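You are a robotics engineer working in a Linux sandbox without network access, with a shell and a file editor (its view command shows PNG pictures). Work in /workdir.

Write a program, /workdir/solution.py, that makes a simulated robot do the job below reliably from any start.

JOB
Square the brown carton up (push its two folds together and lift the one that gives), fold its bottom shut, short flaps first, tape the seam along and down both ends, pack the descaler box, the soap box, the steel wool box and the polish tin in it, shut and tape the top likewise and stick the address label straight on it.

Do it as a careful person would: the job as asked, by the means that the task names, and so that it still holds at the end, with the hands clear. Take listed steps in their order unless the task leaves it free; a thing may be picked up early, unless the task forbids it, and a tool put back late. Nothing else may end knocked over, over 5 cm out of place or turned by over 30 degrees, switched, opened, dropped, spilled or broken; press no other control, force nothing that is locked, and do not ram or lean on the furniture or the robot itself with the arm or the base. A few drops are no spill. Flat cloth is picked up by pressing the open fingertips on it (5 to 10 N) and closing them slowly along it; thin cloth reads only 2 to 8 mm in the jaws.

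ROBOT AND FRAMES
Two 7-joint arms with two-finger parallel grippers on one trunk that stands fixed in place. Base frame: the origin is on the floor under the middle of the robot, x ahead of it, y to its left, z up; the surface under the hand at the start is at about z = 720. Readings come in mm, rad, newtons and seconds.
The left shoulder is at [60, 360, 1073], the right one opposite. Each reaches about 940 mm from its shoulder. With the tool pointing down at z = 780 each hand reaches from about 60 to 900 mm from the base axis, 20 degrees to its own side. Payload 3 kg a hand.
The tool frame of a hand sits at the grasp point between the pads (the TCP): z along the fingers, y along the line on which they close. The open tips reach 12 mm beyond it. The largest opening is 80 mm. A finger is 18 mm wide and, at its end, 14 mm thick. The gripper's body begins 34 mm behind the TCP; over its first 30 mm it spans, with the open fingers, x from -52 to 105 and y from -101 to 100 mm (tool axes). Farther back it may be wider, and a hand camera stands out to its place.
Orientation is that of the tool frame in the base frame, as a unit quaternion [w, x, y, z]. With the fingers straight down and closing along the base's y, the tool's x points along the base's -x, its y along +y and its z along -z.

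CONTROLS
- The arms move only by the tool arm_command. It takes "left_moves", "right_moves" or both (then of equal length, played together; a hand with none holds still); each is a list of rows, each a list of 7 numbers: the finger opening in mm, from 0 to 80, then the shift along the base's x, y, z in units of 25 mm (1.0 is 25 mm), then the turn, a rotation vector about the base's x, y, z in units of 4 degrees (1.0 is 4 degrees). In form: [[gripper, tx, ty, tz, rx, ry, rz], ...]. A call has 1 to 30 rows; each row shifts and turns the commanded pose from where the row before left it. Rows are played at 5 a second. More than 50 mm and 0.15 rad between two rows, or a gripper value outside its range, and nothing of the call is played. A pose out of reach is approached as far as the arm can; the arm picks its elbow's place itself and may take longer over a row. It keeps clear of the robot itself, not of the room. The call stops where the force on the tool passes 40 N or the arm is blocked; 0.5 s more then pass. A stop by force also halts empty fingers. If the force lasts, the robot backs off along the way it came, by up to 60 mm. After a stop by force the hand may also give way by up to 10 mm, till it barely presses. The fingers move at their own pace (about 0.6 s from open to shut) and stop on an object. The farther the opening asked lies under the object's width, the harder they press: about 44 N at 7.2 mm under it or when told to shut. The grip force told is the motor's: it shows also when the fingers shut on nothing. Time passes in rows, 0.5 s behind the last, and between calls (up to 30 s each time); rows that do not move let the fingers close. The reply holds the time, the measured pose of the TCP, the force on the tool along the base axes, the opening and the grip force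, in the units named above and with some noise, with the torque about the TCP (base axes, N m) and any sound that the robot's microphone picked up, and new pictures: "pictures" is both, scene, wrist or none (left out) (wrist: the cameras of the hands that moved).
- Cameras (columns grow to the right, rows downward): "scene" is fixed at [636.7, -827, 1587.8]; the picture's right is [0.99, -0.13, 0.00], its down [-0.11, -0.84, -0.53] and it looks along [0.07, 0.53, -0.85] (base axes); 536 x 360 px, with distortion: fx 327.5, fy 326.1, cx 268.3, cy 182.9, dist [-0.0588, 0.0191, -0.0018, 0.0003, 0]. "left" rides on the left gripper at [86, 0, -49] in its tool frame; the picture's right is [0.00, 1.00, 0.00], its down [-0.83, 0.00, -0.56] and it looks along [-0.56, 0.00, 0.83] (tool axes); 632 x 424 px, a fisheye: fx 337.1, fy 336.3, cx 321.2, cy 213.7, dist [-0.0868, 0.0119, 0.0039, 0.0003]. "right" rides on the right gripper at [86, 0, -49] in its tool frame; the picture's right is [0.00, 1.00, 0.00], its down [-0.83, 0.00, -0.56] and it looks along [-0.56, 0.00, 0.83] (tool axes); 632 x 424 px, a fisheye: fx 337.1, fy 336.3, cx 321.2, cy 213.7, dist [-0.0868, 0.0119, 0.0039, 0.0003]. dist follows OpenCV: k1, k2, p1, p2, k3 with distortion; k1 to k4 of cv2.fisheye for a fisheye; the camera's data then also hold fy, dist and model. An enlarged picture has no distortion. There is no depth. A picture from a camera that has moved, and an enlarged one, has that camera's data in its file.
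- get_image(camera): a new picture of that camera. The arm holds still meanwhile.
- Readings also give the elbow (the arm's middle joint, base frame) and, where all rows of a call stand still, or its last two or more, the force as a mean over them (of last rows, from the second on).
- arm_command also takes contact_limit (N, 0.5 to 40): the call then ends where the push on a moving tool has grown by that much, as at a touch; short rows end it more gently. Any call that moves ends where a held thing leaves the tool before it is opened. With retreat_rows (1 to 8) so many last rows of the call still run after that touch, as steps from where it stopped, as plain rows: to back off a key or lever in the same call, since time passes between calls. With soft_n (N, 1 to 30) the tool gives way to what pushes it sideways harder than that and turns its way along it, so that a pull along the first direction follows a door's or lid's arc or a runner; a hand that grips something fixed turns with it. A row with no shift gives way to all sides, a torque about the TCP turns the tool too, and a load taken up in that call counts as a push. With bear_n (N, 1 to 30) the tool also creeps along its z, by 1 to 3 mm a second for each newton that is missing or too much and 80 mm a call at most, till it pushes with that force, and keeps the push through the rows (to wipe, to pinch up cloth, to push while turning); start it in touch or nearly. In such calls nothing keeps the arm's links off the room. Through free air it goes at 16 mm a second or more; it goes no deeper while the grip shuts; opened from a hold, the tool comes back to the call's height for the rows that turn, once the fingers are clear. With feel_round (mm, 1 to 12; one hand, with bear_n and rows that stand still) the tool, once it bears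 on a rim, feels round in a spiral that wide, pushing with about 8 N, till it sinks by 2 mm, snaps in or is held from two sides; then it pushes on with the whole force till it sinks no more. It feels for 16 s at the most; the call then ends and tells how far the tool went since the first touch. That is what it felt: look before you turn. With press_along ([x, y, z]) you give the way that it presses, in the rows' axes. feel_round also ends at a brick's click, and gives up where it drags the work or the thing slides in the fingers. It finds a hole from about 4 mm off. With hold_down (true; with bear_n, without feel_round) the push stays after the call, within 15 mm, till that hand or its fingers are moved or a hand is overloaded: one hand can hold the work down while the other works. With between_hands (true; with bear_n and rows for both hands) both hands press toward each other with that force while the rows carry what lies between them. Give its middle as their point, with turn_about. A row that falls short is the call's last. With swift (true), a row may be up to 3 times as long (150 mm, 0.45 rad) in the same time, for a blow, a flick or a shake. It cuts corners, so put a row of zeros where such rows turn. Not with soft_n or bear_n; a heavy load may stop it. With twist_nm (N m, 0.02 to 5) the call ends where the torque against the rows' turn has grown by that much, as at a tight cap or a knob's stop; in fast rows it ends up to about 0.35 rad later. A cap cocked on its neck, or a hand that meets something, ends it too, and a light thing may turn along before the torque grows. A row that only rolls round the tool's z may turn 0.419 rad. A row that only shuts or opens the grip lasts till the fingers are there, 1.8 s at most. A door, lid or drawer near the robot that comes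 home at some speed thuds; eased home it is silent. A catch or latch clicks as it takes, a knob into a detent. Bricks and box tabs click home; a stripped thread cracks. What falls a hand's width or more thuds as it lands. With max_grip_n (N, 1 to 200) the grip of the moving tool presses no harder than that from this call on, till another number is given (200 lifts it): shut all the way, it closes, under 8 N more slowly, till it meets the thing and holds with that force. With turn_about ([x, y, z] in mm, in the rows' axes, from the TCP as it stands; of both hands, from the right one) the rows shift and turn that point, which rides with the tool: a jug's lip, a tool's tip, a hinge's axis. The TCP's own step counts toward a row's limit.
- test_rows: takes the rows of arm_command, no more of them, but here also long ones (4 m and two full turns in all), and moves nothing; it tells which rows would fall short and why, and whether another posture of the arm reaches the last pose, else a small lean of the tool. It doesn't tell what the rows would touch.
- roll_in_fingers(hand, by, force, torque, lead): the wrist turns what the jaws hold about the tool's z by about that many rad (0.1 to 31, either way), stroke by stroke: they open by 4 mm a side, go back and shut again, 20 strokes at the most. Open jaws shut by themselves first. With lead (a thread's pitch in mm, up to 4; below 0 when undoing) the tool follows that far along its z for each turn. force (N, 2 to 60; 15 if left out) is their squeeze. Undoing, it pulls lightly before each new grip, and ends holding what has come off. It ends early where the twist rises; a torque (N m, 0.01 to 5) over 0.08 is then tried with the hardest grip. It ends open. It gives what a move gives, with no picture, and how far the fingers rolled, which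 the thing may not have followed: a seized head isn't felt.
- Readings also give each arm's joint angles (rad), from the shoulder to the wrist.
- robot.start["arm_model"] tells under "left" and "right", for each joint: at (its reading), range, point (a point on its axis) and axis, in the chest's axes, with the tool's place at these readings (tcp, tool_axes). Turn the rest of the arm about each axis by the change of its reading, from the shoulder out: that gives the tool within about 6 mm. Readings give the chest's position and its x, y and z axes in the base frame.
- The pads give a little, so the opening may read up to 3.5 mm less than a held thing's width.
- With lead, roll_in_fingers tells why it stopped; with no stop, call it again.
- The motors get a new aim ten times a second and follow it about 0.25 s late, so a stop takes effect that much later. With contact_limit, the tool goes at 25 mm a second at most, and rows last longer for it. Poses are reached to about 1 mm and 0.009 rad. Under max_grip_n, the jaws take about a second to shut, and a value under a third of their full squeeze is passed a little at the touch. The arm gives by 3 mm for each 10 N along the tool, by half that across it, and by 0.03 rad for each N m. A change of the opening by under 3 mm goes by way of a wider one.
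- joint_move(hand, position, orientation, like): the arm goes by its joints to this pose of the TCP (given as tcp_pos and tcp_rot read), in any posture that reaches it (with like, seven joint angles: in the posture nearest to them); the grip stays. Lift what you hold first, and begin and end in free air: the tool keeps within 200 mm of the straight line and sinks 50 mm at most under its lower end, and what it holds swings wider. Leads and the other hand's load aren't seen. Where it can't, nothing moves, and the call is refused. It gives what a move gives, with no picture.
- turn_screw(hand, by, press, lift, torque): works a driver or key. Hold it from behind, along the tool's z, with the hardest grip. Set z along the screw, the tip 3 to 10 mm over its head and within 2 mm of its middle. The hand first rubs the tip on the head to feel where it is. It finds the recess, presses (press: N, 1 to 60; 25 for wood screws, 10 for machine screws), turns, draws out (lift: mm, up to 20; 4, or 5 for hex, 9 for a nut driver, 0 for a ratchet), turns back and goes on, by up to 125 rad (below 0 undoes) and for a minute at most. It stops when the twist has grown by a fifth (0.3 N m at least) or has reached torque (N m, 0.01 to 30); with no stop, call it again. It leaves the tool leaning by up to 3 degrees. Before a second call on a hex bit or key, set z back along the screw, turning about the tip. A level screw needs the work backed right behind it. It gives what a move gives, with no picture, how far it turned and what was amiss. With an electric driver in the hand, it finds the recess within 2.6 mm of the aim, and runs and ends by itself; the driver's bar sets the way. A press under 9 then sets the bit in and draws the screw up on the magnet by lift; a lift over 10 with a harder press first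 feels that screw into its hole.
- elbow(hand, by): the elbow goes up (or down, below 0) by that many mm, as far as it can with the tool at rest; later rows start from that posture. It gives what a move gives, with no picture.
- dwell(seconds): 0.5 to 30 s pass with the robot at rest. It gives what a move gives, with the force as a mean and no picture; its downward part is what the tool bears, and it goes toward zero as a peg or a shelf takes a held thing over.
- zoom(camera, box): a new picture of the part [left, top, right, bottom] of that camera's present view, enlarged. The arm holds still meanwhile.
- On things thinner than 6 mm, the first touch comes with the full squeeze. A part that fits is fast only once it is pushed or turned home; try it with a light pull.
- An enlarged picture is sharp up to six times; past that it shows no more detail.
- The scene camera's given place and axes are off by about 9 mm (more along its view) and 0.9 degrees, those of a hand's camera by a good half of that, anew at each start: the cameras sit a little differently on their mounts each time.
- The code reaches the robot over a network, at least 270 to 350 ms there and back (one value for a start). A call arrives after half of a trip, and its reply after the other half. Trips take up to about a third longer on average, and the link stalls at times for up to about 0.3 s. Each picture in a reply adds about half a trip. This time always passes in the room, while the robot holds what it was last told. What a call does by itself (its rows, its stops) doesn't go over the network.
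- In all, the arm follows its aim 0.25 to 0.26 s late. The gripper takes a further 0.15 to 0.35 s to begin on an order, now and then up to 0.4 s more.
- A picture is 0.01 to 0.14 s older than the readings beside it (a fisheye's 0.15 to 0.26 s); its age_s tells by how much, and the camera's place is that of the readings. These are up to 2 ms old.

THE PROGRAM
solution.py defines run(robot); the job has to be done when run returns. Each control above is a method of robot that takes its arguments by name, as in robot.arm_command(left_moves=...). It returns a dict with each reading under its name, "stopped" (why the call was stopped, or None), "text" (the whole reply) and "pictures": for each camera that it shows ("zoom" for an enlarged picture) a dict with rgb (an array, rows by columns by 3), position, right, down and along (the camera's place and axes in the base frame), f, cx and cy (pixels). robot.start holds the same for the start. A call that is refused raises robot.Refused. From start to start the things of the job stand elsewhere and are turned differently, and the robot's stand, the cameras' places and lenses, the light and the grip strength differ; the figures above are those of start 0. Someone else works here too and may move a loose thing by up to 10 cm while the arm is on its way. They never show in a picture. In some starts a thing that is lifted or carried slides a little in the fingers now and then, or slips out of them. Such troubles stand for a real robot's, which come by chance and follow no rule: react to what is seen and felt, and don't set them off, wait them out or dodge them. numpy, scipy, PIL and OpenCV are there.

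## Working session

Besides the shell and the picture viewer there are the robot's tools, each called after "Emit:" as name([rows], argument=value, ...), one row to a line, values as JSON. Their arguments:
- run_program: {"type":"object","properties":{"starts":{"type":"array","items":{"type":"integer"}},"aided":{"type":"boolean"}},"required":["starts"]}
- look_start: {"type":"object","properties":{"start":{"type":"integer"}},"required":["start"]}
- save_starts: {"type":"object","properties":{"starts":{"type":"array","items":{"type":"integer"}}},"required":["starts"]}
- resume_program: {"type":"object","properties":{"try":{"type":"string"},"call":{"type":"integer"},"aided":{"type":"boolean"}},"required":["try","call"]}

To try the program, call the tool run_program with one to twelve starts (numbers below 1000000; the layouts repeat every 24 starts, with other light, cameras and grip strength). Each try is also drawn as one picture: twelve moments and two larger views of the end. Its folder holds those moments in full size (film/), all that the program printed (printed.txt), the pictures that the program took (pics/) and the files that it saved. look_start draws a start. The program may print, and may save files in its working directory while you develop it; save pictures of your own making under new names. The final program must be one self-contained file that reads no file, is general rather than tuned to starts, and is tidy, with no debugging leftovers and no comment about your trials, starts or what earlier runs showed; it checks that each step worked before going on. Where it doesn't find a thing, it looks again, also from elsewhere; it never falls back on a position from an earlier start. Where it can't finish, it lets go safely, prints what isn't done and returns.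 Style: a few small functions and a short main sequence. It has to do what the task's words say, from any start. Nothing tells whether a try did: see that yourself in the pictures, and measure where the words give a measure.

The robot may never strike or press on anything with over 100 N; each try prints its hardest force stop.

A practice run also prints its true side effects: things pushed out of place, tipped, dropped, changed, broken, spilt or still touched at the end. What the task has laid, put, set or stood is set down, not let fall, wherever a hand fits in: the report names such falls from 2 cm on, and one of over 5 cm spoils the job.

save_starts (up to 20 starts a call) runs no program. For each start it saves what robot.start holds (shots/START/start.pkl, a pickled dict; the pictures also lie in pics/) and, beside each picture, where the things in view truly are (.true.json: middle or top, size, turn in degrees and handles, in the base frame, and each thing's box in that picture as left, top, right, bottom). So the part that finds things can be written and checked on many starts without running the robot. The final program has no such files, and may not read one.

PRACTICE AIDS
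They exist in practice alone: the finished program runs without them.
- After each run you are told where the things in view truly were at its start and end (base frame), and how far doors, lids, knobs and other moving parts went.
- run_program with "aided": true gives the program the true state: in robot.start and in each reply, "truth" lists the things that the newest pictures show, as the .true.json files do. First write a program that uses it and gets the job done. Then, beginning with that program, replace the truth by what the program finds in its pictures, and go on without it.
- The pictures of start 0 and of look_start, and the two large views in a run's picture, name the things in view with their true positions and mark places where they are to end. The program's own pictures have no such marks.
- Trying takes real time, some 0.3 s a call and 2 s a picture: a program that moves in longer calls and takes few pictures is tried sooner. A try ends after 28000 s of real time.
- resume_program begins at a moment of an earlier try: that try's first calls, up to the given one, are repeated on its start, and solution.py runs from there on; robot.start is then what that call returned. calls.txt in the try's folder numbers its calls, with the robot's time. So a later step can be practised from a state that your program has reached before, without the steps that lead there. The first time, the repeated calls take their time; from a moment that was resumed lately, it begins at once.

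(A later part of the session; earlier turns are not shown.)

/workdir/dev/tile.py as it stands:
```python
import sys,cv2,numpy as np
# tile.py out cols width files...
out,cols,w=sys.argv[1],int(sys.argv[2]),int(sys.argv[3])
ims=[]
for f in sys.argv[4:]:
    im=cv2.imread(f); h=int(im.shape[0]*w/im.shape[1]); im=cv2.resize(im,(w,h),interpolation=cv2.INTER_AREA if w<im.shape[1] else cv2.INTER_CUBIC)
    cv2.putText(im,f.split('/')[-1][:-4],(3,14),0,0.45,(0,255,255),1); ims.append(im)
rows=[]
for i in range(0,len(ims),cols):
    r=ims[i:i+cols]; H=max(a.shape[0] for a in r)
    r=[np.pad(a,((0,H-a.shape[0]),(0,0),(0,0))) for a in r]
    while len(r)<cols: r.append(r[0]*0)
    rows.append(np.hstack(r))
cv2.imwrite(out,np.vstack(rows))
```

Emit:
run_program(starts=[21,0,9,17], aided=true)

```text
start 21: the program ran to its end; ended at 443 s after 193 calls; force stops 0; side effects: parcel left top is still touched; parcel back bottom is still touched; picture: runs/056_start21/film.png
truly, at the start (base frame, mm): brown carton middle [710.0, -250.0, 722.0], turned -90.0 degrees; descaler box middle [735.0, 70.0, 751.0], turned 0.0 degrees; brown carton inside top [665.0, -250.0, 808.0], turned -90.0 degrees; soap box middle [625.0, 70.0, 742.0], turned 0.0 degrees; steel wool box middle [735.0, -22.0, 747.0], turned 0.0 degrees; polish tin middle [625.0, -22.0, 741.0], turned -90.0 degrees; address label middle [884.0, 25.0, 795.0], turned -90.0 degrees; brown carton back bottom flap middle [616.0, -420.0, 732.0], turned to 0.0 degrees (shut 90.0, open 0.0); brown carton back wall middle [710.0, -420.0, 732.0], turned to 178.0 degrees (shut 90.0, open 0.0); grey board middle [680.0, 25.0, 723.0], turned -90.0 degrees; brown carton front bottom flap middle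 [616.0, -250.0, 722.0], turned to 0.0 degrees (shut 90.0, open 0.0); brown carton left bottom flap middle [620.0, -215.0, 729.0], turned to 0.0 degrees (shut 90.0, open 0.0); brown carton left wall middle [710.0, -215.0, 729.0], turned to 2.0 degrees (shut 90.0, open 0.0); brown carton back top flap middle [804.0, -420.0, 732.0], turned to 0.0 degrees (shut 90.0, open 0.0); orange t-shirt middle [678.0, 315.0, 751.0]; brown carton front top flap middle [804.0, -250.0, 722.0], turned to 0.0 degrees (shut 90.0, open 0.0)
truly, at the end (base frame, mm): brown carton middle [647.0, -390.0, 856.0], turned 11.0 degrees; descaler box middle [735.0, 70.0, 751.0], turned 0.0 degrees; brown carton inside top [630.0, -305.0, 901.0], turned 11.0 degrees; soap box middle [625.0, 70.0, 742.0], turned 0.0 degrees; steel wool box middle [735.0, -22.0, 747.0], turned 0.0 degrees; polish tin middle [625.0, -22.0, 741.0], turned -90.0 degrees; address label middle [884.0, 25.0, 795.0], turned -90.0 degrees; brown carton back bottom flap middle [628.0, -261.0, 907.0], turned to 90.3 degrees (shut 90.0, open 0.0); brown carton back wall middle [619.0, -219.0, 856.0], turned to 92.1 degrees (shut 90.0, open 0.0); brown carton left top flap middle [516.0, -328.0, 767.0], turned to 3.3 degrees (shut 90.0, open 0.0); brown carton left bottom flap middle [556.0, -321.0, 900.0], turned to 94.1 degrees (shut 90.0, open 0.0); brown carton front bottom flap middle [639.0, -348.0, 907.0], turned to 90.2 degrees (shut 90.0, open 0.0); brown carton left wall middle [514.0, -328.0, 856.0], turned to 87.9 degrees (shut 90.0, open 0.0); brown carton right bottom flap middle [710.0, -288.0, 902.0], turned to 91.2 degrees (shut 90.0, open 0.0); brown carton front top flap middle [647.0, -389.0, 763.0],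 turned to 1.4 degrees (shut 90.0, open 0.0); brown carton back top flap middle [620.0, -220.0, 763.0], turned to 1.6 degrees (shut 90.0, open 0.0)
truly, parts that move: brown carton back bottom flap turns from 90 (shut) to 0 (open) degrees: 0 at the start, -3.1 to 90.3 on the way, 90.3 at the end; brown carton back wall turns from 90 (shut) to 0 (open) degrees: 178 at the start, 47.2 to 178 on the way, 92.1 at the end; brown carton front bottom flap turns from 90 (shut) to 0 (open) degrees: 0 at the start, 0 to 90.4 on the way, 90.2 at the end; brown carton left bottom flap turns from 90 (shut) to 0 (open) degrees: 0 at the start, 0 to 156.1 on the way, 94.1 at the end; brown carton left wall turns from 90 (shut) to 0 (open) degrees: 2 at the start, 2 to 132.8 on the way, 87.9 at the end; brown carton back top flap turns from 90 (shut) to 0 (open) degrees: 0 at the start, 0 to 3.4 on the way, 1.6 at the end; brown carton front top flap turns from 90 (shut) to 0 (open) degrees: 0 at the start, -1.9 to 1.8 on the way, 1.4 at the end; brown carton left top flap turns from 90 (shut) to 0 (open) degrees: 0 at the start, 0 to 3.3 on the way, 3.3 at the end
Not done: the flap was not caught

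start 0: the program ran to its end; ended at 406 s after 170 calls; force stops 0; side effects: parcel left top is still touched; parcel back bottom is still touched; picture: runs/056_start0/film.png
truly, at the start (base frame, mm): brown carton middle [672.0, -384.0, 722.0], turned -93.0 degrees; descaler box middle [629.0, -163.0, 751.0], turned 173.0 degrees; brown carton inside top [627.0, -382.0, 808.0], turned -93.0 degrees; soap box middle [738.0, -177.0, 742.0], turned 173.0 degrees; steel wool box middle [641.0, -71.0, 747.0], turned 173.0 degrees; polish tin middle [750.0, -85.0, 741.0], turned 83.0 degrees; address label middle [875.0, -74.0, 795.0], turned -79.0 degrees; brown carton back bottom flap middle [570.0, -549.0, 732.0], turned to 0.0 degrees (shut 90.0, open 0.0); brown carton front bottom flap middle [578.0, -380.0, 722.0], turned to 0.0 degrees (shut 90.0, open 0.0); brown carton left bottom flap middle [584.0, -345.0, 729.0], turned to 0.0 degrees (shut 90.0, open 0.0); orange t-shirt middle [678.0, 215.0, 751.0]; brown carton back wall middle [664.0, -554.0, 732.0], turned to 178.0 degrees (shut 90.0, open 0.0); grey board middle [689.0, -125.0, 723.0], turned 83.0 degrees; brown carton left wall middle [673.0, -349.0, 729.0], turned to 2.0 degrees (shut 90.0, open 0.0); wash basket middle [800.0, 205.0, 762.0], turned -90.0 degrees; label feeder middle [900.0, -69.0, 757.0], turned -79.0 degrees
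truly, at the end (base frame, mm): brown carton middle [643.0, -407.0, 856.0], turned 9.0 degrees; descaler box middle [629.0, -163.0, 751.0], turned 173.0 degrees; brown carton inside top [629.0, -322.0, 901.0], turned 9.0 degrees; soap box middle [738.0, -177.0, 742.0], turned 173.0 degrees; steel wool box middle [640.0, -71.0, 747.0], turned 173.0 degrees; polish tin middle [750.0, -85.0, 741.0], turned 83.0 degrees; address label middle [875.0, -74.0, 795.0], turned -79.0 degrees; brown carton back bottom flap middle [627.0, -278.0, 907.0], turned to 90.4 degrees (shut 90.0, open 0.0); brown carton back wall middle [620.0, -235.0, 856.0], turned to 91.8 degrees (shut 90.0, open 0.0); brown carton left top flap middle [514.0, -341.0, 767.0], turned to 4.3 degrees (shut 90.0, open 0.0); brown carton left bottom flap middle [554.0, -335.0, 900.0], turned to 93.8 degrees (shut 90.0, open 0.0); brown carton front bottom flap middle [636.0, -365.0, 907.0], turned to 90.2 degrees (shut 90.0, open 0.0); brown carton right bottom flap middle [709.0, -307.0, 901.0], turned to 93.0 degrees (shut 90.0, open 0.0); brown carton left wall middle [511.0, -341.0, 856.0], turned to 88.2 degrees (shut 90.0, open 0.0); brown carton front top flap middle [643.0, -406.0, 763.0], turned to 1.4 degrees (shut 90.0, open 0.0); brown carton back top flap middle [620.0, -236.0, 763.0], turned to 1.6 degrees (shut 90.0, open 0.0)
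truly, parts that move: brown carton back bottom flap turns from 90 (shut) to 0 (open) degrees: 0 at the start, -3.1 to 90.4 on the way, 90.4 at the end; brown carton front bottom flap turns from 90 (shut) to 0 (open) degrees: 0 at the start, 0 to 90.4 on the way, 90.2 at the end; brown carton left bottom flap turns from 90 (shut) to 0 (open) degrees: 0 at the start, 0 to 155.2 on the way, 93.8 at the end; brown carton back wall turns from 90 (shut) to 0 (open) degrees: 178 at the start, 46 to 178 on the way, 91.8 at the end; brown carton left wall turns from 90 (shut) to 0 (open) degrees: 2 at the start, 2 to 134 on the way, 88.2 at the end; brown carton left top flap turns from 90 (shut) to 0 (open) degrees: 0 at the start, 0 to 4.3 on the way, 4.3 at the end; brown carton front top flap turns from 90 (shut) to 0 (open) degrees: 0 at the start, -0.9 to 2.4 on the way, 1.4 at the end; brown carton back top flap turns from 90 (shut) to 0 (open) degrees: 0 at the start, 0 to 3.2 on the way, 1.6 at the end
Not done: the flap was not caught

start 9: the program ran to its end; ended at 90 s after 41 calls; force stops 1, the hardest at 40 N; side effects: none; picture: runs/056_start9/film.png
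truly, at the start (base frame, mm): brown carton middle [755.0, -222.0, 722.0], turned -84.0 degrees; descaler box middle [737.0, 139.0, 751.0], turned -5.0 degrees; brown carton inside top [710.0, -227.0, 808.0], turned -84.0 degrees; soap box middle [627.0, 148.0, 742.0], turned -5.0 degrees; steel wool box middle [729.0, 48.0, 747.0], turned -5.0 degrees; polish tin middle [620.0, 56.0, 741.0], turned -95.0 degrees; address label middle [857.0, 102.0, 795.0], turned -89.0 degrees; brown carton front bottom flap middle [661.0, -232.0, 722.0], turned to 0.0 degrees (shut 90.0, open 0.0); brown carton left bottom flap middle [661.0, -197.0, 729.0], turned to 0.0 degrees (shut 90.0, open 0.0); orange t-shirt middle [678.0, 365.0, 751.0]; grey board middle [678.0, 99.0, 723.0], turned -95.0 degrees; brown carton back bottom flap middle [680.0, -401.0, 732.0], turned to 0.0 degrees (shut 90.0, open 0.0); brown carton right bottom flap middle [687.0, -435.0, 725.0], turned to -0.0 degrees (shut 90.0, open 0.0); wash basket middle [800.0, 355.0, 762.0], turned -90.0 degrees; brown carton left wall middle [751.0, -187.0, 729.0], turned to 2.0 degrees (shut 90.0, open 0.0); brown carton back wall middle [773.0, -391.0, 732.0], turned to 178.0 degrees (shut 90.0, open 0.0)
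truly, at the end (base frame, mm): brown carton middle [609.0, -198.0, 722.0], turned -91.0 degrees; descaler box middle [737.0, 139.0, 751.0], turned -5.0 degrees; brown carton inside top [564.0, -197.0, 808.0], turned -91.0 degrees; soap box middle [627.0, 148.0, 742.0], turned -5.0 degrees; steel wool box middle [729.0, 48.0, 747.0], turned -5.0 degrees; polish tin middle [620.0, 56.0, 741.0], turned -95.0 degrees; address label middle [857.0, 102.0, 795.0], turned -89.0 degrees; brown carton left wall middle [609.0, -163.0, 729.0], turned to 2.0 degrees (shut 90.0, open 0.0); brown carton left bottom flap middle [519.0, -162.0, 729.0], turned to 0.0 degrees (shut 90.0, open 0.0); brown carton left top flap middle [699.0, -164.0, 729.0], turned to 0.0 degrees (shut 90.0, open 0.0); brown carton back wall middle [607.0, -368.0, 732.0], turned to 178.0 degrees (shut 90.0, open 0.0); blue tape gun middle [727.0, -594.0, 749.0], turned 13.0 degrees; brown carton front bottom flap middle [515.0, -197.0, 722.0], turned to 0.1 degrees (shut 90.0, open 0.0); brown carton back top flap middle [700.0, -369.0, 732.0], turned to 0.0 degrees (shut 90.0, open 0.0); brown carton front top flap middle [703.0, -199.0, 722.0], turned to 0.0 degrees (shut 90.0, open 0.0); brown carton back bottom flap middle [513.0, -367.0, 732.0], turned to 0.0 degrees (shut 90.0, open 0.0)
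truly, parts that move: brown carton front bottom flap turns from 90 (shut) to 0 (open) degrees: 0 at the start, 0 to 0.1 on the way, 0.1 at the end; brown carton left bottom flap turns from 90 (shut) to 0 (open) degrees: 0 at the start, 0 to 0 on the way, 0 at the end; brown carton back bottom flap turns from 90 (shut) to 0 (open) degrees: 0 at the start, 0 to 0 on the way, 0 at the end; brown carton right bottom flap turns from 90 (shut) to 0 (open) degrees: -0 at the start, -0 to -0 on the way, -0 at the end; brown carton left wall turns from 90 (shut) to 0 (open) degrees: 2 at the start, 2 to 2 on the way, 2 at the end; brown carton back wall turns from 90 (shut) to 0 (open) degrees: 178 at the start, 178 to 178 on the way, 178 at the end; brown carton back top flap turns from 90 (shut) to 0 (open) degrees: 0 at the start, 0 to 0 on the way, 0 at the end; brown carton front top flap turns from 90 (shut) to 0 (open) degrees: 0 at the start, 0 to 0 on the way, 0 at the end
Not done: stopped in row 1 (right hand): the force on the tool passed its limit at 40 N (the readings are from after the stop); the commanded pose is now the measured one

start 17: the program ran to its end; ended at 142 s after 72 calls; force stops 0; side effects: none; picture: runs/056_start17/film.png
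truly, at the start (base frame, mm): brown carton middle [762.0, -387.0, 722.0], turned -116.0 degrees; descaler box middle [772.0, -13.0, 751.0], turned -2.0 degrees; brown carton inside top [722.0, -368.0, 808.0], turned -116.0 degrees; soap box middle [662.0, -8.0, 742.0], turned -2.0 degrees; steel wool box middle [768.0, -105.0, 747.0], turned -2.0 degrees; polish tin middle [659.0, -100.0, 741.0], turned -92.0 degrees; address label middle [902.0, -50.0, 795.0], turned -100.0 degrees; brown carton back bottom flap middle [603.0, -499.0, 732.0], turned to 0.0 degrees (shut 90.0, open 0.0); brown carton right bottom flap middle [592.0, -532.0, 725.0], turned to -0.0 degrees (shut 90.0, open 0.0); brown carton front bottom flap middle [677.0, -346.0, 722.0], turned to 0.0 degrees (shut 90.0, open 0.0); brown carton left bottom flap middle [696.0, -316.0, 729.0], turned to 0.0 degrees (shut 90.0, open 0.0); brown carton back wall middle [688.0, -540.0, 732.0], turned to 178.0 degrees (shut 90.0, open 0.0); brown carton right wall middle [673.0, -572.0, 725.0], turned to 2.0 degrees (shut 90.0, open 0.0); brown carton left wall middle [777.0, -355.0, 729.0], turned to 2.0 degrees (shut 90.0, open 0.0)
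truly, at the end (base frame, mm): brown carton middle [619.0, -304.0, 722.0], turned -95.0 degrees; descaler box middle [772.0, -13.0, 751.0], turned -2.0 degrees; brown carton inside top [574.0, -299.0, 808.0], turned -95.0 degrees; soap box middle [662.0, -8.0, 742.0], turned -2.0 degrees; steel wool box middle [768.0, -105.0, 747.0], turned -2.0 degrees; polish tin middle [659.0, -100.0, 741.0], turned -92.0 degrees; address label middle [902.0, -50.0, 795.0], turned -100.0 degrees; brown carton back wall middle [603.0, -473.0, 732.0], turned to 178.0 degrees (shut 90.0, open 0.0); brown carton back top flap middle [696.0, -482.0, 732.0], turned to 0.0 degrees (shut 90.0, open 0.0); orange t-shirt middle [678.0, 215.0, 751.0]; brown carton left wall middle [622.0, -269.0, 729.0], turned to 2.0 degrees (shut 90.0, open 0.0); brown carton back bottom flap middle [509.0, -464.0, 732.0], turned to 0.0 degrees (shut 90.0, open 0.0); brown carton front top flap middle [712.0, -312.0, 722.0], turned to 0.0 degrees (shut 90.0, open 0.0); brown carton left top flap middle [712.0, -277.0, 729.0], turned to 0.0 degrees (shut 90.0, open 0.0); brown carton front bottom flap middle [525.0, -295.0, 722.0], turned to 0.1 degrees (shut 90.0, open 0.0); brown carton left bottom flap middle [532.0, -260.0, 729.0], turned to 0.0 degrees (shut 90.0, open 0.0)
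truly, parts that move: brown carton back bottom flap turns from 90 (shut) to 0 (open) degrees: 0 at the start, 0 to 0 on the way, 0 at the end; brown carton right bottom flap turns from 90 (shut) to 0 (open) degrees: -0 at the start, -0 to -0 on the way, -0 at the end; brown carton front bottom flap turns from 90 (shut) to 0 (open) degrees: 0 at the start, 0 to 0.1 on the way, 0.1 at the end; brown carton left bottom flap turns from 90 (shut) to 0 (open) degrees: 0 at the start, 0 to 0 on the way, 0 at the end; brown carton back wall turns from 90 (shut) to 0 (open) degrees: 178 at the start, 178 to 178 on the way, 178 at the end; brown carton right wall turns from 90 (shut) to 0 (open) degrees: 2 at the start, 2 to 2 on the way, 2 at the end; brown carton left wall turns from 90 (shut) to 0 (open) degrees: 2 at the start, 2 to 2 on the way, 2 at the end; brown carton right top flap turns from 90 (shut) to 0 (open) degrees: -0 at the start, -0 to -0 on the way, -0 at the end
Not done: the flat carton does not slide to the edge
```

```bash
cd /workdir; cut -c1-190 runs/056_start21/log.txt | sed -n '8,400p' | sed 's/ M\[[^]]*\]//g' | grep -v "fold_short\|calibrate"
```

```text
9 29s __init__/find_goods:485  l[600,0,1040] F[1,0,0] g80.1  
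11 33s __init__:504  l[638,60,1100] F[0,0,0] g80.1  
13 37s __init__/park:511  l[485,257,1081] F[0,0,0] g80.1  
14 40s __init__/find_gun:478  r[621,-631,1078] F[0,1,1] g80.1  
   gun (741.0,-663.6/10.1 s0.70)
   no truth find_gun 'tape gun'
17 46s draw_near/find_flat:518  r[620,-374,1100] F[1,0,0] g80.1  
   flat (709.6,-246.0/0.1 s0.56)
       ERR(-0.4,4.0/0.1)
20 54s open_up/draw_near:530  r[709,-332,790] F[0,0,0] g80.1  
21 55s open_up/draw_near:531  r[707,-332,751] F[-1,1,1] g80.1  
22 57s open_up/draw_near:532 B r[708,-332,745] F[-3,0,9] g80.1  
23 60s open_up/draw_near:534 B r[602,-335,745] F[3,1,8] g80.1  
24 61s open_up/draw_near:535  r[599,-337,801] F[0,-1,0] g80.1  
25 63s draw_near/find_flat:518  r[620,-338,1095] F[-1,1,0] g80.1  
   flat (619.0,-251.4/-2.9 s0.56)
       ERR(0.0,2.6/0.1)
28 67s open_up/draw_near:530  r[614,-335,792] F[0,0,0] g80.1  
29 68s open_up/draw_near:531  r[614,-334,753] F[0,0,0] g80.1  
30 70s open_up/draw_near:532 B r[615,-335,745] F[-4,0,8] g80.1  
31 71s open_up/draw_near:534 B r[609,-335,746] F[3,0,6] g80.1  
32 72s open_up/draw_near:535  r[607,-334,802] F[0,0,0] g80.1  
33 75s draw_near/find_flat:518  r[621,-338,1096] F[0,0,0] g80.1  
   flat (616.0,-251.0/-2.8 s0.56)
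       ERR(0.0,4.0/0.2)
36 79s open_up/draw_near:530  r[611,-335,793] F[-1,-1,0] g80.1  
37 80s open_up/draw_near:531  r[612,-335,757] F[1,0,1] g80.1  
38 82s open_up/draw_near:532 B r[612,-334,745] F[-1,-1,8] g80.1  
39 83s open_up/draw_near:534 B r[610,-334,745] F[2,1,7] g80.0  
40 84s open_up/draw_near:535  r[606,-336,800] F[1,0,1] g80.1  
41 87s draw_near/find_flat:518  r[618,-336,1099] F[0,-1,0] g80.1  
   flat (616.0,-251.6/-2.9 s0.56)
       ERR(0.0,3.4/0.1)
44 91s open_up/draw_near:530  r[611,-336,788] F[1,0,0] g80.1  
45 92s open_up/draw_near:531  r[610,-336,751] F[0,0,0] g80.1  
46 94s open_up/draw_near:532 B r[610,-336,746] F[-2,0,8] g80.1  
47 95s open_up/draw_near:534 B r[609,-335,745] F[-2,1,8] g80.1  
48 96s open_up/draw_near:535  r[609,-334,803] F[0,0,0] g80.1  
49 99s draw_near/find_flat:518  r[618,-332,1098] F[0,0,1] g80.1  
   flat (615.6,-251.2/-2.7 s0.56)
       ERR(-0.4,3.8/0.3)
52 103s open_up/draw_near:530  r[612,-337,794] F[0,0,1] g80.1  
53 104s open_up/draw_near:531  r[613,-338,753] F[0,0,2] g80.1  
54 106s open_up/draw_near:532 B r[612,-339,745] F[-2,0,7] g80.1  
55 107s open_up/draw_near:534 B r[609,-336,745] F[0,-2,8] g80.1  
56 108s open_up/draw_near:535  r[606,-335,802] F[0,0,0] g80.1  
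57 111s draw_near/find_flat:518  r[621,-334,1099] F[0,0,1] g80.1  
   flat (611.0,-248.4/-1.4 s0.56)
       ERR(0.0,3.6/-0.4)
60 116s open_up/push_folds:545  l[620,-112,861] F[0,0,1] g0.2 r[600,-562,860] F[-1,0,0] g0.1  
61 117s open_up/push_folds:545  l[621,-115,745] F[0,0,0] g0.2 r[600,-566,745] F[0,0,-1] g0.1  
62 119s open_up/push_folds:548  l[621,-113,732] F[-1,0,1] g0.2 touch 
63 120s open_up/push_folds:549  l[620,-114,735] F[1,0,0] g0.2  
64 122s open_up/push_folds:548  r[600,-565,732] F[0,0,0] g0.1 touch 
65 123s open_up/push_folds:549  r[600,-565,737] F[0,0,0] g0.1  
66 124s open_up/push_folds:550  l[619,-135,736] F[0,0,0] g0.2  
67 125s open_up/push_folds:551  r[600,-558,737] F[0,-1,0] g0.1 touch 
68 128s open_up/push_folds:557  l[623,-133,735] F[1,15,2] g0.2 r[601,-559,737] F[-1,-14,0] g0.1  
69 130s open_up/push_folds:557  l[623,-133,735] F[2,27,5] g0.2 r[599,-558,739] F[-1,-25,1] g0.1  
70 132s open_up/push_folds:557  l[625,-133,735] F[0,34,7] g0.2 r[598,-559,740] F[-2,-35,0] g0.1  
71 135s open_up/push_folds:562  r[599,-557,756] F[-2,-34,3] g0.1  
72 141s open_up/push_folds:563  r[602,-508,858] F[1,-10,3] g0.1  
73 150s open_up/push_folds:564    
74 153s open_up/push_folds:565  r[600,-570,779] F[1,0,0] g0.1  
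75 155s open_up/push_folds:566  l[621,-148,950] F[1,-1,-1] g0.2 r[599,-570,950] F[0,-1,0] g0.1  
76 158s push_folds/park:511  l[479,264,1079] F[1,0,-1] g0.2  
77 162s open_up:575  r[617,-360,1100] F[0,1,0] g79.3  
   opened ('(610.4,-274.4/-1.5 s0.53)', 17) ([610.0, -278.0, 722.0], -92.0, 0) {'backwall': 163}
80 167s roll_square:589  r[563,-500,998] F[0,0,1] g16.2  
81 171s roll_square:590 J r[451,-439,887] F[-1,-2,0] g16.2 q[-1.9,0.7,1.0,2.9,2.4,1.3,0.7]  
82 175s roll_square:591  r[450,-437,734] F[0,0,0] g16.2  
83 177s roll_square:592  r[487,-442,739] F[-1,0,0] g16.2  
84 179s roll_square:593  r[487,-442,739] F[-1,0,0] g2.9  
85 185s roll_square:595  r[486,-408,760] F[1,0,1] g2.9  
86 202s roll_square:596    
87 205s roll_square:597  r[486,-443,773] F[0,0,0] g2.9  
88 207s roll_square:598  r[531,-474,773] F[0,0,-1] g2.9  
89 208s roll_square:599  r[531,-474,773] F[0,0,0] g24.8  
90 210s roll_square:600  r[470,-472,834] F[0,1,1] g24.8  
   state (653.3,-355.5/-1.5 s0.00) ([650.0, -353.0, 722.0], -90.0, 0) {'backwall': 91} []
92 213s stand_up:608 J r[478,-381,895] F[-1,0,0] g24.8 q[-0.6,0.2,0.2,2.8,2.2,1.5,-1.5]  
93 215s stand_up:609  r[478,-381,895] F[0,-1,0] g40.0  
94 217s stand_up:610  r[530,-352,895] F[0,-1,0] g40.0  
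95 219s stand_up:611  r[531,-352,895] F[0,0,0] g3.4  
96 225s stand_up:614  r[637,-225,1002] F[0,0,0] g3.2  
97 227s stand_up:616  r[638,-224,983] F[0,0,0] g2.9 touch 
98 229s stand_up:617  r[637,-224,982] F[0,-1,0] g30.1  
99 230s stand_up:618  r[638,-225,1104] F[0,0,0] g30.1  
   state  ([619.0, -396.0, 856.0], 0.0, 90) {'backwall': 95} []
101 234s shut_bottom/find_open:626  r[633,-312,1146] F[0,0,0] g80.1  
   box ('(626.0,-309.4/-0.9 s0.47)', [1.5, 1.5, 0.0, 0.0]) ([619.0, -396.0, 856.0], 0.0, 90) {'backwall': 95}
       ERR(-1.1,0.1/-0.9) [0, 2]
108 249s level_short/find_open:626  r[625,-313,1144] F[0,0,0] g80.2  
   box ('(627.1,-312.5/-1.9 s0.47)', [57.0, 0.0, 0.0, 0.0]) ([623.0, -401.0, 856.0], -1.0, 90) {'rightB': 56, 'backwall': 92}
       ERR(0.0,2.1/-0.9) [2, 0]
111 253s level_short/crease_short:664  r[744,-342,998] F[0,0,0] g80.2  
112 257s level_short/crease_short:665  r[742,-342,876] F[0,1,3] g80.2  
113 260s level_short/crease_short:666  r[727,-340,876] F[0,0,4] g49.5  
114 262s level_short/crease_short:667  r[736,-341,875] F[0,0,0] g20.1 STOP row 6 (right hand): the held thing left the tool; the commanded pose is now the measured  
115 264s level_short/crease_short:667  r[739,-342,875] F[0,0,2] g20.9  
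116 270s level_short/crease_short:668    
117 272s level_short/crease_short:669  r[743,-342,874] F[-1,0,2] g80.3  
118 274s level_short/crease_short:671  r[726,-342,1012] F[1,0,-1] g80.3  
119 276s level_short/find_open:626  r[624,-314,1141] F[0,0,0] g80.3  
   box ('(636.1,-323.2/2.7 s0.44)', [106.5, 0.0, 0.0, 0.0]) ([640.0, -410.0, 856.0], 3.0, 90) {'rightB': 108, 'backwall': 92}
       ERR(-3.0,0.3/-0.3) [-2, 0]
126 292s level_short/find_open:626  r[639,-325,1141] F[0,0,0] g79.8  
   box ('(631.7,-319.8/1.6 s0.44)', [91.5, 57.0, 0.0, 0.0]) ([632.0, -409.0, 856.0], 3.0, 90) {'leftB': 55, 'rightB': 91, 'backwall': 92}
       ERR(0.7,2.6/-1.4) [1, 2]
129 296s level_short/crease_short:664  r[515,-353,1002] F[1,0,0] g79.8  
130 299s level_short/crease_short:665  r[517,-356,873] F[0,-1,3] g79.8  
131 301s level_short/crease_short:666  r[531,-354,873] F[0,0,0] g50.3  
132 303s level_short/crease_short:667  r[522,-355,875] F[1,1,0] g23.1 STOP row 6 (right hand): the held thing left the tool; the commanded pose is now the measured  
133 305s level_short/crease_short:667  r[521,-355,875] F[-1,-1,1] g21.7 STOP row 1 (right hand): the held thing left the tool; the commanded pose is now the measured  
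134 306s level_short/crease_short:667  r[521,-355,875] F[1,0,2] g25.5  
135 312s level_short/crease_short:668    
136 314s level_short/crease_short:669  r[517,-354,875] F[1,0,1] g79.7  
137 317s level_short/crease_short:671  r[528,-354,1016] F[-1,-1,-1] g79.5  
138 319s level_short/find_open:626  r[630,-322,1142] F[0,1,-1] g79.5  
   box ('(617.3,-318.4/1.3 s0.44)', [91.5, 100.5, 0.0, 0.0]) ([618.0, -407.0, 856.0], 3.0, 90) {'rightB': 90, 'leftB': 94, 'backwall': 92}
       ERR(0.4,2.0/-1.7) [2, 6]
141 324s shut_bottom/right_beside:706  r[642,-492,1104] F[0,0,0] g0.0  
142 328s shut_bottom/right_beside:707  r[643,-485,982] F[0,0,1] g0.0  
143 329s shut_bottom/left_beside:700  l[479,263,1080] F[0,0,0] g0.2  
144 332s shut_bottom/left_beside:701 J l[593,-58,1105] F[0,-1,0] g0.2 q[-0.0,0.2,0.6,1.9,0.9,0.7,1.5]  
145 333s shut_bottom/fold_long:712  l[594,-192,986] F[-1,0,0] g0.2 r[639,-449,981] F[0,0,0] g0.0  
146 339s shut_bottom/fold_long:713  l[600,-292,926] F[0,1,5] g0.2 r[636,-357,927] F[2,0,6] g0.0  
147 341s shut_bottom/take_over:727 B r[635,-356,923] F[-2,-1,13] g0.0  
148 342s take_over/press_at:719  l[601,-292,946] F[0,1,3] g0.2  
149 344s take_over/press_at:720  l[587,-319,945] F[0,0,3] g0.2  
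150 345s take_over/press_at:721  l[587,-319,942] F[1,-1,2] g0.2 touch 
151 347s take_over/press_at:722 B l[587,-321,923] F[-1,-5,10] g0.2  
152 349s shut_bottom/take_over:729  r[635,-486,1026] F[-1,1,0] g0.0  
   state  ([618.0, -404.0, 856.0], 2.0, 90) {'frontB': 90, 'backB': 87, 'rightB': 91, 'leftB': 94, 'backwall': 92} []
154 353s take_gun/find_gun:478  r[619,-603,1073] F[0,0,0] g79.9  
   gun (741.0,-664.0/10.7 s0.69)
   no truth find_gun 'tape gun'
157 357s tape_seam/take_gun:768  r[695,-690,803] F[0,0,0] g55.8  
158 360s tape_seam/take_gun:769  r[694,-691,753] F[0,0,0] g55.8  
159 362s tape_seam/take_gun:769  r[694,-691,752] F[1,1,0] g21.8  
160 365s tape_seam/take_gun:770  r[695,-691,949] F[0,-1,-4] g21.8  
161 368s tape_seam/tape_far_end:800  r[627,-500,1121] F[0,1,-5] g21.8  
162 372s tape_seam/tape_far_end:801  r[781,-315,1043] F[0,0,-3] g21.8  
163 374s tape_seam/tape_far_end:802  r[767,-316,1045] F[2,0,-4] g21.8 touch 
164 375s tape_seam/tape_far_end:803 B r[766,-316,1044] F[4,0,-4] g21.8  
165 378s tape_seam/tape_far_end:804 B r[765,-316,1097] F[5,0,-4] g21.8 q[-0.4,0.8,0.3,1.3,1.3,1.7,1.0]  TXT ['heard: rip, rip']
166 380s tape_seam/tape_far_end:806  r[684,-319,1112] F[0,1,0] g21.8 q[-0.5,0.5,0.3,1.7,1.3,1.8,0.6]  TXT ['heard: rip']
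167 382s tape_seam/tape_far_end:808 B r[684,-319,1111] F[-1,0,4] g21.8  
   state  ([618.0, -404.0, 856.0], 2.0, 90) {'frontB': 90, 'leftB': 94, 'backB': 90, 'rightB': 91, 'backwall': 92} []
169 384s tape_seam/press_at:719  l[588,-319,935] F[0,1,0] g0.2  
170 386s tape_seam/press_at:720  l[582,-245,935] F[-1,-1,-1] g0.2  
171 387s tape_seam/press_at:721  l[584,-246,923] F[0,0,2] g0.2 touch 
172 389s tape_seam/press_at:722 B l[584,-246,923] F[-2,0,16] g0.2  
173 396s tape_seam:834 B r[473,-330,1110] F[1,0,5] g21.8 q[-0.6,-0.0,0.2,2.4,1.2,1.9,0.4]  TXT ['heard: rip, rip, rip, rip, rip, rip']
174 398s tape_seam/tape_near_end:815  r[385,-335,1067] F[1,-1,3] g21.8 q[-0.7,-0.1,0.1,2.6,1.1,1.9,-0.3]  TXT ['heard: rip']
175 400s tape_seam/tape_near_end:816 B r[385,-335,1067] F[0,0,4] g21.8  
176 403s tape_seam/tape_near_end:818  r[321,-338,1007] F[0,0,-5] g21.8  
177 405s tape_seam/tape_near_end:820 B r[326,-338,1007] F[-4,1,-3] g21.8 q[-0.7,-0.1,0.0,2.7,0.9,1.9,-0.7]  TXT ['heard: rip']
178 408s tape_seam/tape_near_end:821 B r[326,-338,961] F[-5,0,-4] g21.8 q[-0.7,0.1,0.1,2.7,0.9,1.8,-0.8]  TXT ['heard: rip']
179 411s tape_seam/tape_near_end:823  r[392,-333,1019] F[-5,-1,-3] g21.8 q[-0.6,0.0,0.1,2.6,1.0,1.8,-0.2]  TXT ['heard: snap']
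180 414s tape_seam/tape_near_end:825  r[418,-484,1151] F[-1,0,-4] g21.8  
   state  ([622.0, -404.0, 856.0], 3.0, 90) {'frontB': 90, 'leftB': 94, 'backB': 90, 'rightB': 91, 'backwall': 92, 'backT': 2} []
182 418s tape_seam/return_gun:778  r[695,-690,904] F[-1,-1,-5] g21.8  
183 420s tape_seam/return_gun:779  r[693,-688,786] F[0,-1,-4] g21.8  
184 422s tape_seam/return_gun:780  r[693,-687,752] F[0,0,-4] g21.8 touch 
185 425s tape_seam/return_gun:781  r[693,-687,751] F[1,0,-1] g55.7  
186 427s tape_seam/return_gun:782  r[694,-689,949] F[0,1,-1] g55.7  
   state  ([622.0, -404.0, 856.0], 3.0, 90) {'backB': 90, 'backwall': 92, 'leftB': 94, 'frontB': 90, 'rightB': 91, 'backT': 2} []
188 430s turn_over:848  r[623,-680,998] F[-1,0,0] g15.8  
189 433s turn_over:849 J r[560,-680,950] F[0,0,0] g15.8 q[-1.9,0.8,1.1,2.3,2.0,0.8,0.1]  
190 437s turn_over:850  r[474,-416,744] F[0,-1,0] g15.8  
191 440s turn_over:851  r[512,-414,744] F[-7,-8,2] g15.0  
192 442s turn_over:852  r[515,-411,744] F[0,0,0] g0.0  
END 192 ([647.0, -390.0, 856.0], 11.0, 90) {'backB': 90, 'backwall': 92, 'leftB': 94, 'frontB': 90, 'rightB': 91, 'leftT': 3}
```

```bash
cd /workdir && cut -c1-190 runs/056_start17/log.txt | sed -n '12,60p' | sed 's/ M\[[^]]*\]//g' | grep -v "find_flat"; tail -n 14 runs/056_start9/log.txt | cut -c1-200; grep -A1 "  box" runs/056_start0/log.txt | cut -c1-150
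```

```text
17 44s __init__/park:511  l[480,260,1079] F[1,-1,1] g79.8  
18 48s __init__/find_gun:478  r[621,-633,1080] F[0,0,0] g79.9  
   gun (745.0,-784.4/0.6 s0.65)
   no truth find_gun 'tape gun'
   flat (762.6,-385.4/-25.7 s0.56)
       ERR(0.6,1.6/0.3)
24 60s open_up/draw_near:530  r[728,-460,790] F[0,0,-1] g79.9  
25 62s open_up/draw_near:531  r[727,-459,753] F[0,-1,-1] g79.9  
26 64s open_up/draw_near:532 B r[729,-460,745] F[-3,0,8] g79.9  
27 67s open_up/draw_near:534 B r[601,-382,745] F[3,-1,8] g79.9  
28 68s open_up/draw_near:535  r[598,-379,798] F[0,0,0] g79.9  
   flat (644.4,-313.5/-18.2 s0.55)
       ERR(0.4,1.5/-0.2)
32 83s open_up/draw_near:530  r[620,-393,792] F[0,0,0] g79.9  
33 84s open_up/draw_near:531  r[620,-393,753] F[0,0,1] g79.9  
34 86s open_up/draw_near:532 B r[621,-394,745] F[-3,1,7] g79.8  
35 88s open_up/draw_near:534 B r[609,-388,745] F[3,0,6] g79.9  
36 89s open_up/draw_near:535  r[607,-386,801] F[0,-1,1] g79.9  
   flat (630.4,-307.5/-13.3 s0.50)
       ERR(-2.6,2.5/0.7)
40 95s open_up/draw_near:530  r[611,-393,794] F[0,0,1] g79.9  
41 97s open_up/draw_near:531  r[611,-392,754] F[-1,1,0] g79.9  
42 99s open_up/draw_near:532 B r[611,-392,746] F[-3,0,8] g79.9  
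43 100s open_up/draw_near:534 B r[610,-388,746] F[0,-2,8] g79.9  
44 101s open_up/draw_near:535  r[608,-386,800] F[1,0,0] g79.9  
   flat (627.0,-304.9/-11.5 s0.55)
       ERR(-1.0,2.1/0.5)
48 108s open_up/draw_near:530  r[612,-389,792] F[0,0,0] g79.9  
49 109s open_up/draw_near:531  r[612,-387,754] F[-1,0,0] g79.9  
50 111s open_up/draw_near:532 B r[612,-388,745] F[-2,0,8] g79.9  
51 112s open_up/draw_near:534 B r[610,-387,745] F[1,1,9] g79.9  
52 113s open_up/draw_near:535  r[606,-388,801] F[1,0,0] g79.9  
   flat (623.6,-304.5/-10.1 s0.56)
       ERR(-0.4,1.5/-0.1)
56 119s open_up/draw_near:530  r[611,-390,787] F[0,-1,0] g79.9  
57 121s open_up/draw_near:531  r[610,-390,750] F[1,1,1] g79.9  
58 123s open_up/draw_near:532 B r[610,-390,745] F[-3,1,8] g79.9  
59 124s open_up/draw_near:534 B r[609,-388,746] F[0,0,8] g79.8  
60 125s open_up/draw_near:535  r[607,-388,801] F[0,0,-1] g79.9  
   flat (621.4,-304.3/-8.3 s0.55)
       ERR(-0.6,0.7/-0.3)
64 132s open_up/draw_near:530  r[608,-388,790] F[0,0,1] g79.9  
65 132s open_up/draw_near:531  r[608,-390,753] F[0,0,0] g79.9  
28 70s open_up/draw_near:530  r[602,-283,791] F[0,0,-1] M[0.0,0.0,0.0] g79.9  
29 71s open_up/draw_near:531  r[602,-284,753] F[0,0,0] M[-0.0,-0.0,0.0] g79.9  
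30 73s open_up/draw_near:532 B r[602,-284,745] F[-2,-1,7] M[0.0,0.0,-0.0] g79.8  
31 74s open_up/draw_near:534 B r[608,-282,745] F[-3,-1,10] M[0.0,0.0,0.0] g79.8  
32 76s open_up/draw_near:535  r[608,-283,801] F[0,1,-1] M[0.0,-0.0,0.0] g79.9  
33 78s draw_near/find_flat:518  r[619,-284,1098] F[-1,0,1] M[0.0,-0.0,0.0] g79.9  
   flat (608.6,-196.3/-0.6 s0.54)
       ERR(-0.4,1.7/0.4)
36 84s open_up/push_folds:545  l[608,-56,860] F[0,0,0] M[-0.0,0.0,0.0] g0.1 r[606,-510,858] F[0,0,-1] M[0.0,-0.0,0.0] g0.0  
37 86s open_up/push_folds:545  l[608,-57,747] F[-1,0,0] M[-0.0,0.0,-0.0] g0.1 r[606,-510,744] F[1,1,0] M[0.0,-0.0,-0.0] g0.0  
38 87s open_up/push_folds:548  l[608,-57,732] F[0,0,1] M[-0.0,-0.0,0.0] g0.1 touch 
39 88s open_up/push_folds:549  l[608,-57,734] F[0,0,0] M[0.0,0.0,0.0] g0.1  
40 90s open_up/push_folds:548  r[606,-511,732] F[1,1,0] M[-0.0,0.1,0.0] g1.0 STOP row 1 (right hand): the force on the tool passed its limit at 40 N (the readings are from 
END 40 ([609.0, -198.0, 722.0], -91.0, 0) {'backwall': 178}
   box ('(624.0,-331.5/-0.5 s0.46)', [-3.0, 3.0, 0.0, 0.0]) ([621.0, -418.0, 856.0], 0.0, 90) {'backwall': 94}
       ERR(-3.6,-0.0/-0.5) [-4, 3]
--
   box ('(621.6,-334.1/0.0 s0.49)', [57.0, 0.0, 0.0, 0.0]) ([622.0, -421.0, 856.0], 0.0, 90) {'rightB': 57, 'backwall': 90}
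       ERR(-0.4,0.4/0.0) [0, 0]
--
   box ('(637.4,-338.5/3.3 s0.48)', [100.5, -1.5, 0.0, 0.0]) ([638.0, -425.0, 856.0], 4.0, 90) {'rightB': 101, 'backwall': 92}
       ERR(2.0,-0.0/-0.7) [0, -2]
--
   box ('(631.8,-333.5/1.9 s0.46)', [94.5, 57.0, 0.0, 0.0]) ([634.0, -420.0, 856.0], 3.0, 90) {'leftB': 56, 'rightB': 94, 'backwall': 92}
       ERR(0.1,0.0/-1.1) [1, 1]
--
   box ('(617.3,-329.5/0.8 s0.45)', [91.5, 97.5, 0.0, 0.0]) ([618.0, -418.0, 856.0], 2.0, 90) {'rightB': 93, 'leftB': 94, 'backwall': 92}
       ERR(-1.1,1.9/-1.2) [-2, 4]
```

```bash
cd /workdir && ls -l --time-style=full-iso runs/055_start21 runs/056_start21 runs/056_start0 runs/056_start9 runs/056_start17| awk '{print $7,$9}' | cut -c1-8,19-; ls -l --time-style=full-iso runs/056_start21/pics | grep png | awk '{print $7,$9}' | cut -c1-8,19- | tr '\n' ' '; ls -l --time-style=full-iso solution.py dev/mock.py
```

```text
 
 
00:00:00 calls.txt
01:16:44 film
00:00:00 film.png
01:16:30 log.txt
01:16:32 pics
01:16:32 printed.txt
01:15:37 solution.py
 
 
 
00:00:00 calls.txt
01:36:12 film
00:00:00 film.png
01:35:12 log.txt
01:34:46 looks.pkl
01:35:12 pics
01:35:10 printed.txt
01:18:03 solution.py
 
 
 
00:00:00 calls.txt
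01:23:40 film
00:00:00 film.png
01:23:06 log.txt
01:23:05 looks.pkl
01:23:06 pics
01:23:05 printed.txt
01:18:03 solution.py
 
 
 
00:00:00 calls.txt
01:37:00 film
00:00:00 film.png
01:36:06 log.txt
01:35:19 looks.pkl
01:36:06 pics
01:36:03 printed.txt
01:18:04 solution.py
 
 
 
00:00:00 calls.txt
01:21:43 film
00:00:00 film.png
01:21:26 log.txt
01:21:14 looks.pkl
01:21:26 pics
01:21:25 printed.txt
01:18:03 solution.py
00:00:00 000_left.png 00:00:00 000_right.png 00:00:00 000_scene.png 00:00:00 002_left.png 00:00:00 002_right.png 00:00:00 003_left.png 00:00:00 003_right.png 00:00:00 005_left.png 00:00:00 005_right.png 00:00:00 006_left.png 00:00:00 006_right.png 00:00:00 008_left.png 00:00:00 008_right.png 00:00:00 011_left.png 00:00:00 013_left.png 00:00:00 016_left.png 00:00:00 020_right.png 00:00:00 021_scene.png 00:00:00 023_right.png 00:00:00 024_scene.png 00:00:00 033_right.png 00:00:00 034_scene.png 00:00:00 042_right.png 00:00:00 043_scene.png 00:00:00 051_right.png 00:00:00 052_scene.png 00:00:00 060_right.png 00:00:00 061_scene.png 00:00:00 069_right.png 00:00:00 070_scene.png 00:00:00 094_right.png 00:00:00 095_scene.png 00:00:00 110_scene.png 00:00:00 120_scene.png 00:00:00 122_right.png 00:00:00 123_scene.png 00:00:00 130_right.png 00:00:00 131_scene.png 00:00:00 142_right.png 00:00:00 143_scene.png 00:00:00 149_right.png 00:00:00 150_scene.png 00:00:00 162_right.png 00:00:00 163_scene.png 00:00:00 177_scene.png 00:00:00 179_right.png 00:00:00 180_scene.png 00:00:00 193_scene.png 00:00:00 207_scene.png 00:00:00 213_scene.png 00:00:00 219_scene.png -rw-r--r-- 1 agent agent  3513 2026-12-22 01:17:07.904272365 +0000 dev/mock.py
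-rw-r--r-- 1 agent agent 45573 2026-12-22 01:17:07.924272365 +0000 solution.py
```

```bash
cd /workdir && sed -n '/take_over\/press_at/,$p' runs/056_start0/log.txt | sed 's/ q\[[^]]*\]//g' | cut -c1-170 | awk '/tape_far|tape_near|tape_seam:|turn_over|state|END|gun \(/'; cd runs/056_start21/film; ls; cd /workdir; python3 dev/tile.py view/a.png 3 520 runs/056_start9/film/$(ls runs/056_start9/film | tail -n 3 | head -n 1) runs/056_start21/film/$(ls runs/056_start21/film | tail -n 3| head -n 1) $(ls runs/056_start21/pics/*_right.png | tail -n 3 | head -n 2) $(ls runs/056_start21/pics/*_scene.png | tail -n 2)
```

```text
   state  ([619.0, -417.0, 856.0], 3.0, 90) {'frontB': 90, 'backB': 88, 'rightB': 93, 'leftB': 95, 'backwall': 92, 'backT': 3} []
   gun (728.4,-750.4/3.5 s0.70)
138 334s tape_seam/tape_far_end:800  r[630,-514,1122] F[0,-1,-3] M[-0.0,0.3,0.0] g22.1  
139 337s tape_seam/tape_far_end:801  r[786,-326,1041] F[0,0,-5] M[0.0,0.2,-0.0] g22.1  
140 339s tape_seam/tape_far_end:802  r[764,-330,1042] F[3,0,-4] M[-0.0,-0.4,-0.1] g22.1 touch 
141 340s tape_seam/tape_far_end:803 B r[764,-330,1041] F[4,0,-4] M[-0.0,-0.6,-0.0] g22.1  
142 343s tape_seam/tape_far_end:804 B r[763,-331,1097] F[5,0,-3] M[-0.1,-0.8,-0.0] g22.1  TXT ['heard: rip, rip']
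143 346s tape_seam/tape_far_end:806  r[682,-329,1112] F[0,0,4] M[0.1,0.0,0.0] g22.1  TXT ['heard: rip']
144 348s tape_seam/tape_far_end:808 B r[682,-329,1112] F[-1,-1,5] M[0.1,0.0,0.0] g22.1  
   state  ([619.0, -417.0, 856.0], 2.0, 90) {'leftB': 95, 'frontB': 90, 'backB': 90, 'rightB': 93, 'backwall': 92, 'backT': 3} []
150 361s tape_seam:834 B r[472,-337,1112] F[1,0,3] M[0.1,-0.3,0.0] g22.1  TXT ['heard: rip, rip, rip, rip, rip']
151 364s tape_seam/tape_near_end:815  r[387,-340,1069] F[0,0,2] M[-0.1,-0.4,-0.1] g22.1  
152 366s tape_seam/tape_near_end:816 B r[386,-340,1069] F[0,0,0] M[-0.0,-0.4,-0.0] g22.1  
153 369s tape_seam/tape_near_end:818  r[323,-343,1006] F[-3,0,-4] M[-0.0,0.6,-0.1] g22.1  
154 371s tape_seam/tape_near_end:820 B r[324,-344,1006] F[-4,0,-5] M[0.0,0.7,-0.0] g22.1  TXT ['heard: rip']
155 373s tape_seam/tape_near_end:821 B r[326,-343,961] F[-5,0,-4] M[-0.0,0.8,-0.0] g22.1  TXT ['heard: rip']
156 376s tape_seam/tape_near_end:823  r[390,-341,1020] F[-6,-1,-4] M[-0.1,1.0,-0.2] g22.1  TXT ['heard: snap']
157 379s tape_seam/tape_near_end:825  r[419,-486,1151] F[0,-2,-4] M[-0.0,0.3,-0.0] g22.1  
   state  ([622.0, -417.0, 856.0], 3.0, 90) {'leftB': 94, 'frontB': 90, 'backB': 90, 'rightB': 93, 'backwall': 92, 'backT': 2} []
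   state  ([622.0, -417.0, 856.0], 3.0, 90) {'backB': 90, 'backwall': 92, 'leftB': 94, 'frontB': 90, 'rightB': 93, 'backT': 2} []
165 394s turn_over:848  r[617,-679,1001] F[-1,-1,0] M[0.0,0.0,0.0] g15.8  
166 397s turn_over:849 J r[560,-680,950] F[0,0,0] M[0.0,-0.0,0.0] g15.8  
167 400s turn_over:850  r[476,-422,744] F[0,0,0] M[-0.0,0.0,0.0] g15.8  
168 403s turn_over:851  r[509,-425,744] F[-9,-7,4] M[0.1,-0.1,0.1] g15.1  
169 405s turn_over:852  r[512,-423,743] F[-1,0,1] M[-0.0,-0.0,0.0] g0.2  
END 169 ([643.0, -407.0, 856.0], 9.0, 90) {'backB': 90, 'backwall': 92, 'leftB': 94, 'frontB': 90, 'rightB': 93, 'leftT': 4}
00_0s.png
01_33s.png
02_57s.png
03_88s.png
04_112s.png
05_150s.png
06_185s.png
07_231s.png
08_270s.png
09_349s.png
10_403s.png
11_443s.png
```

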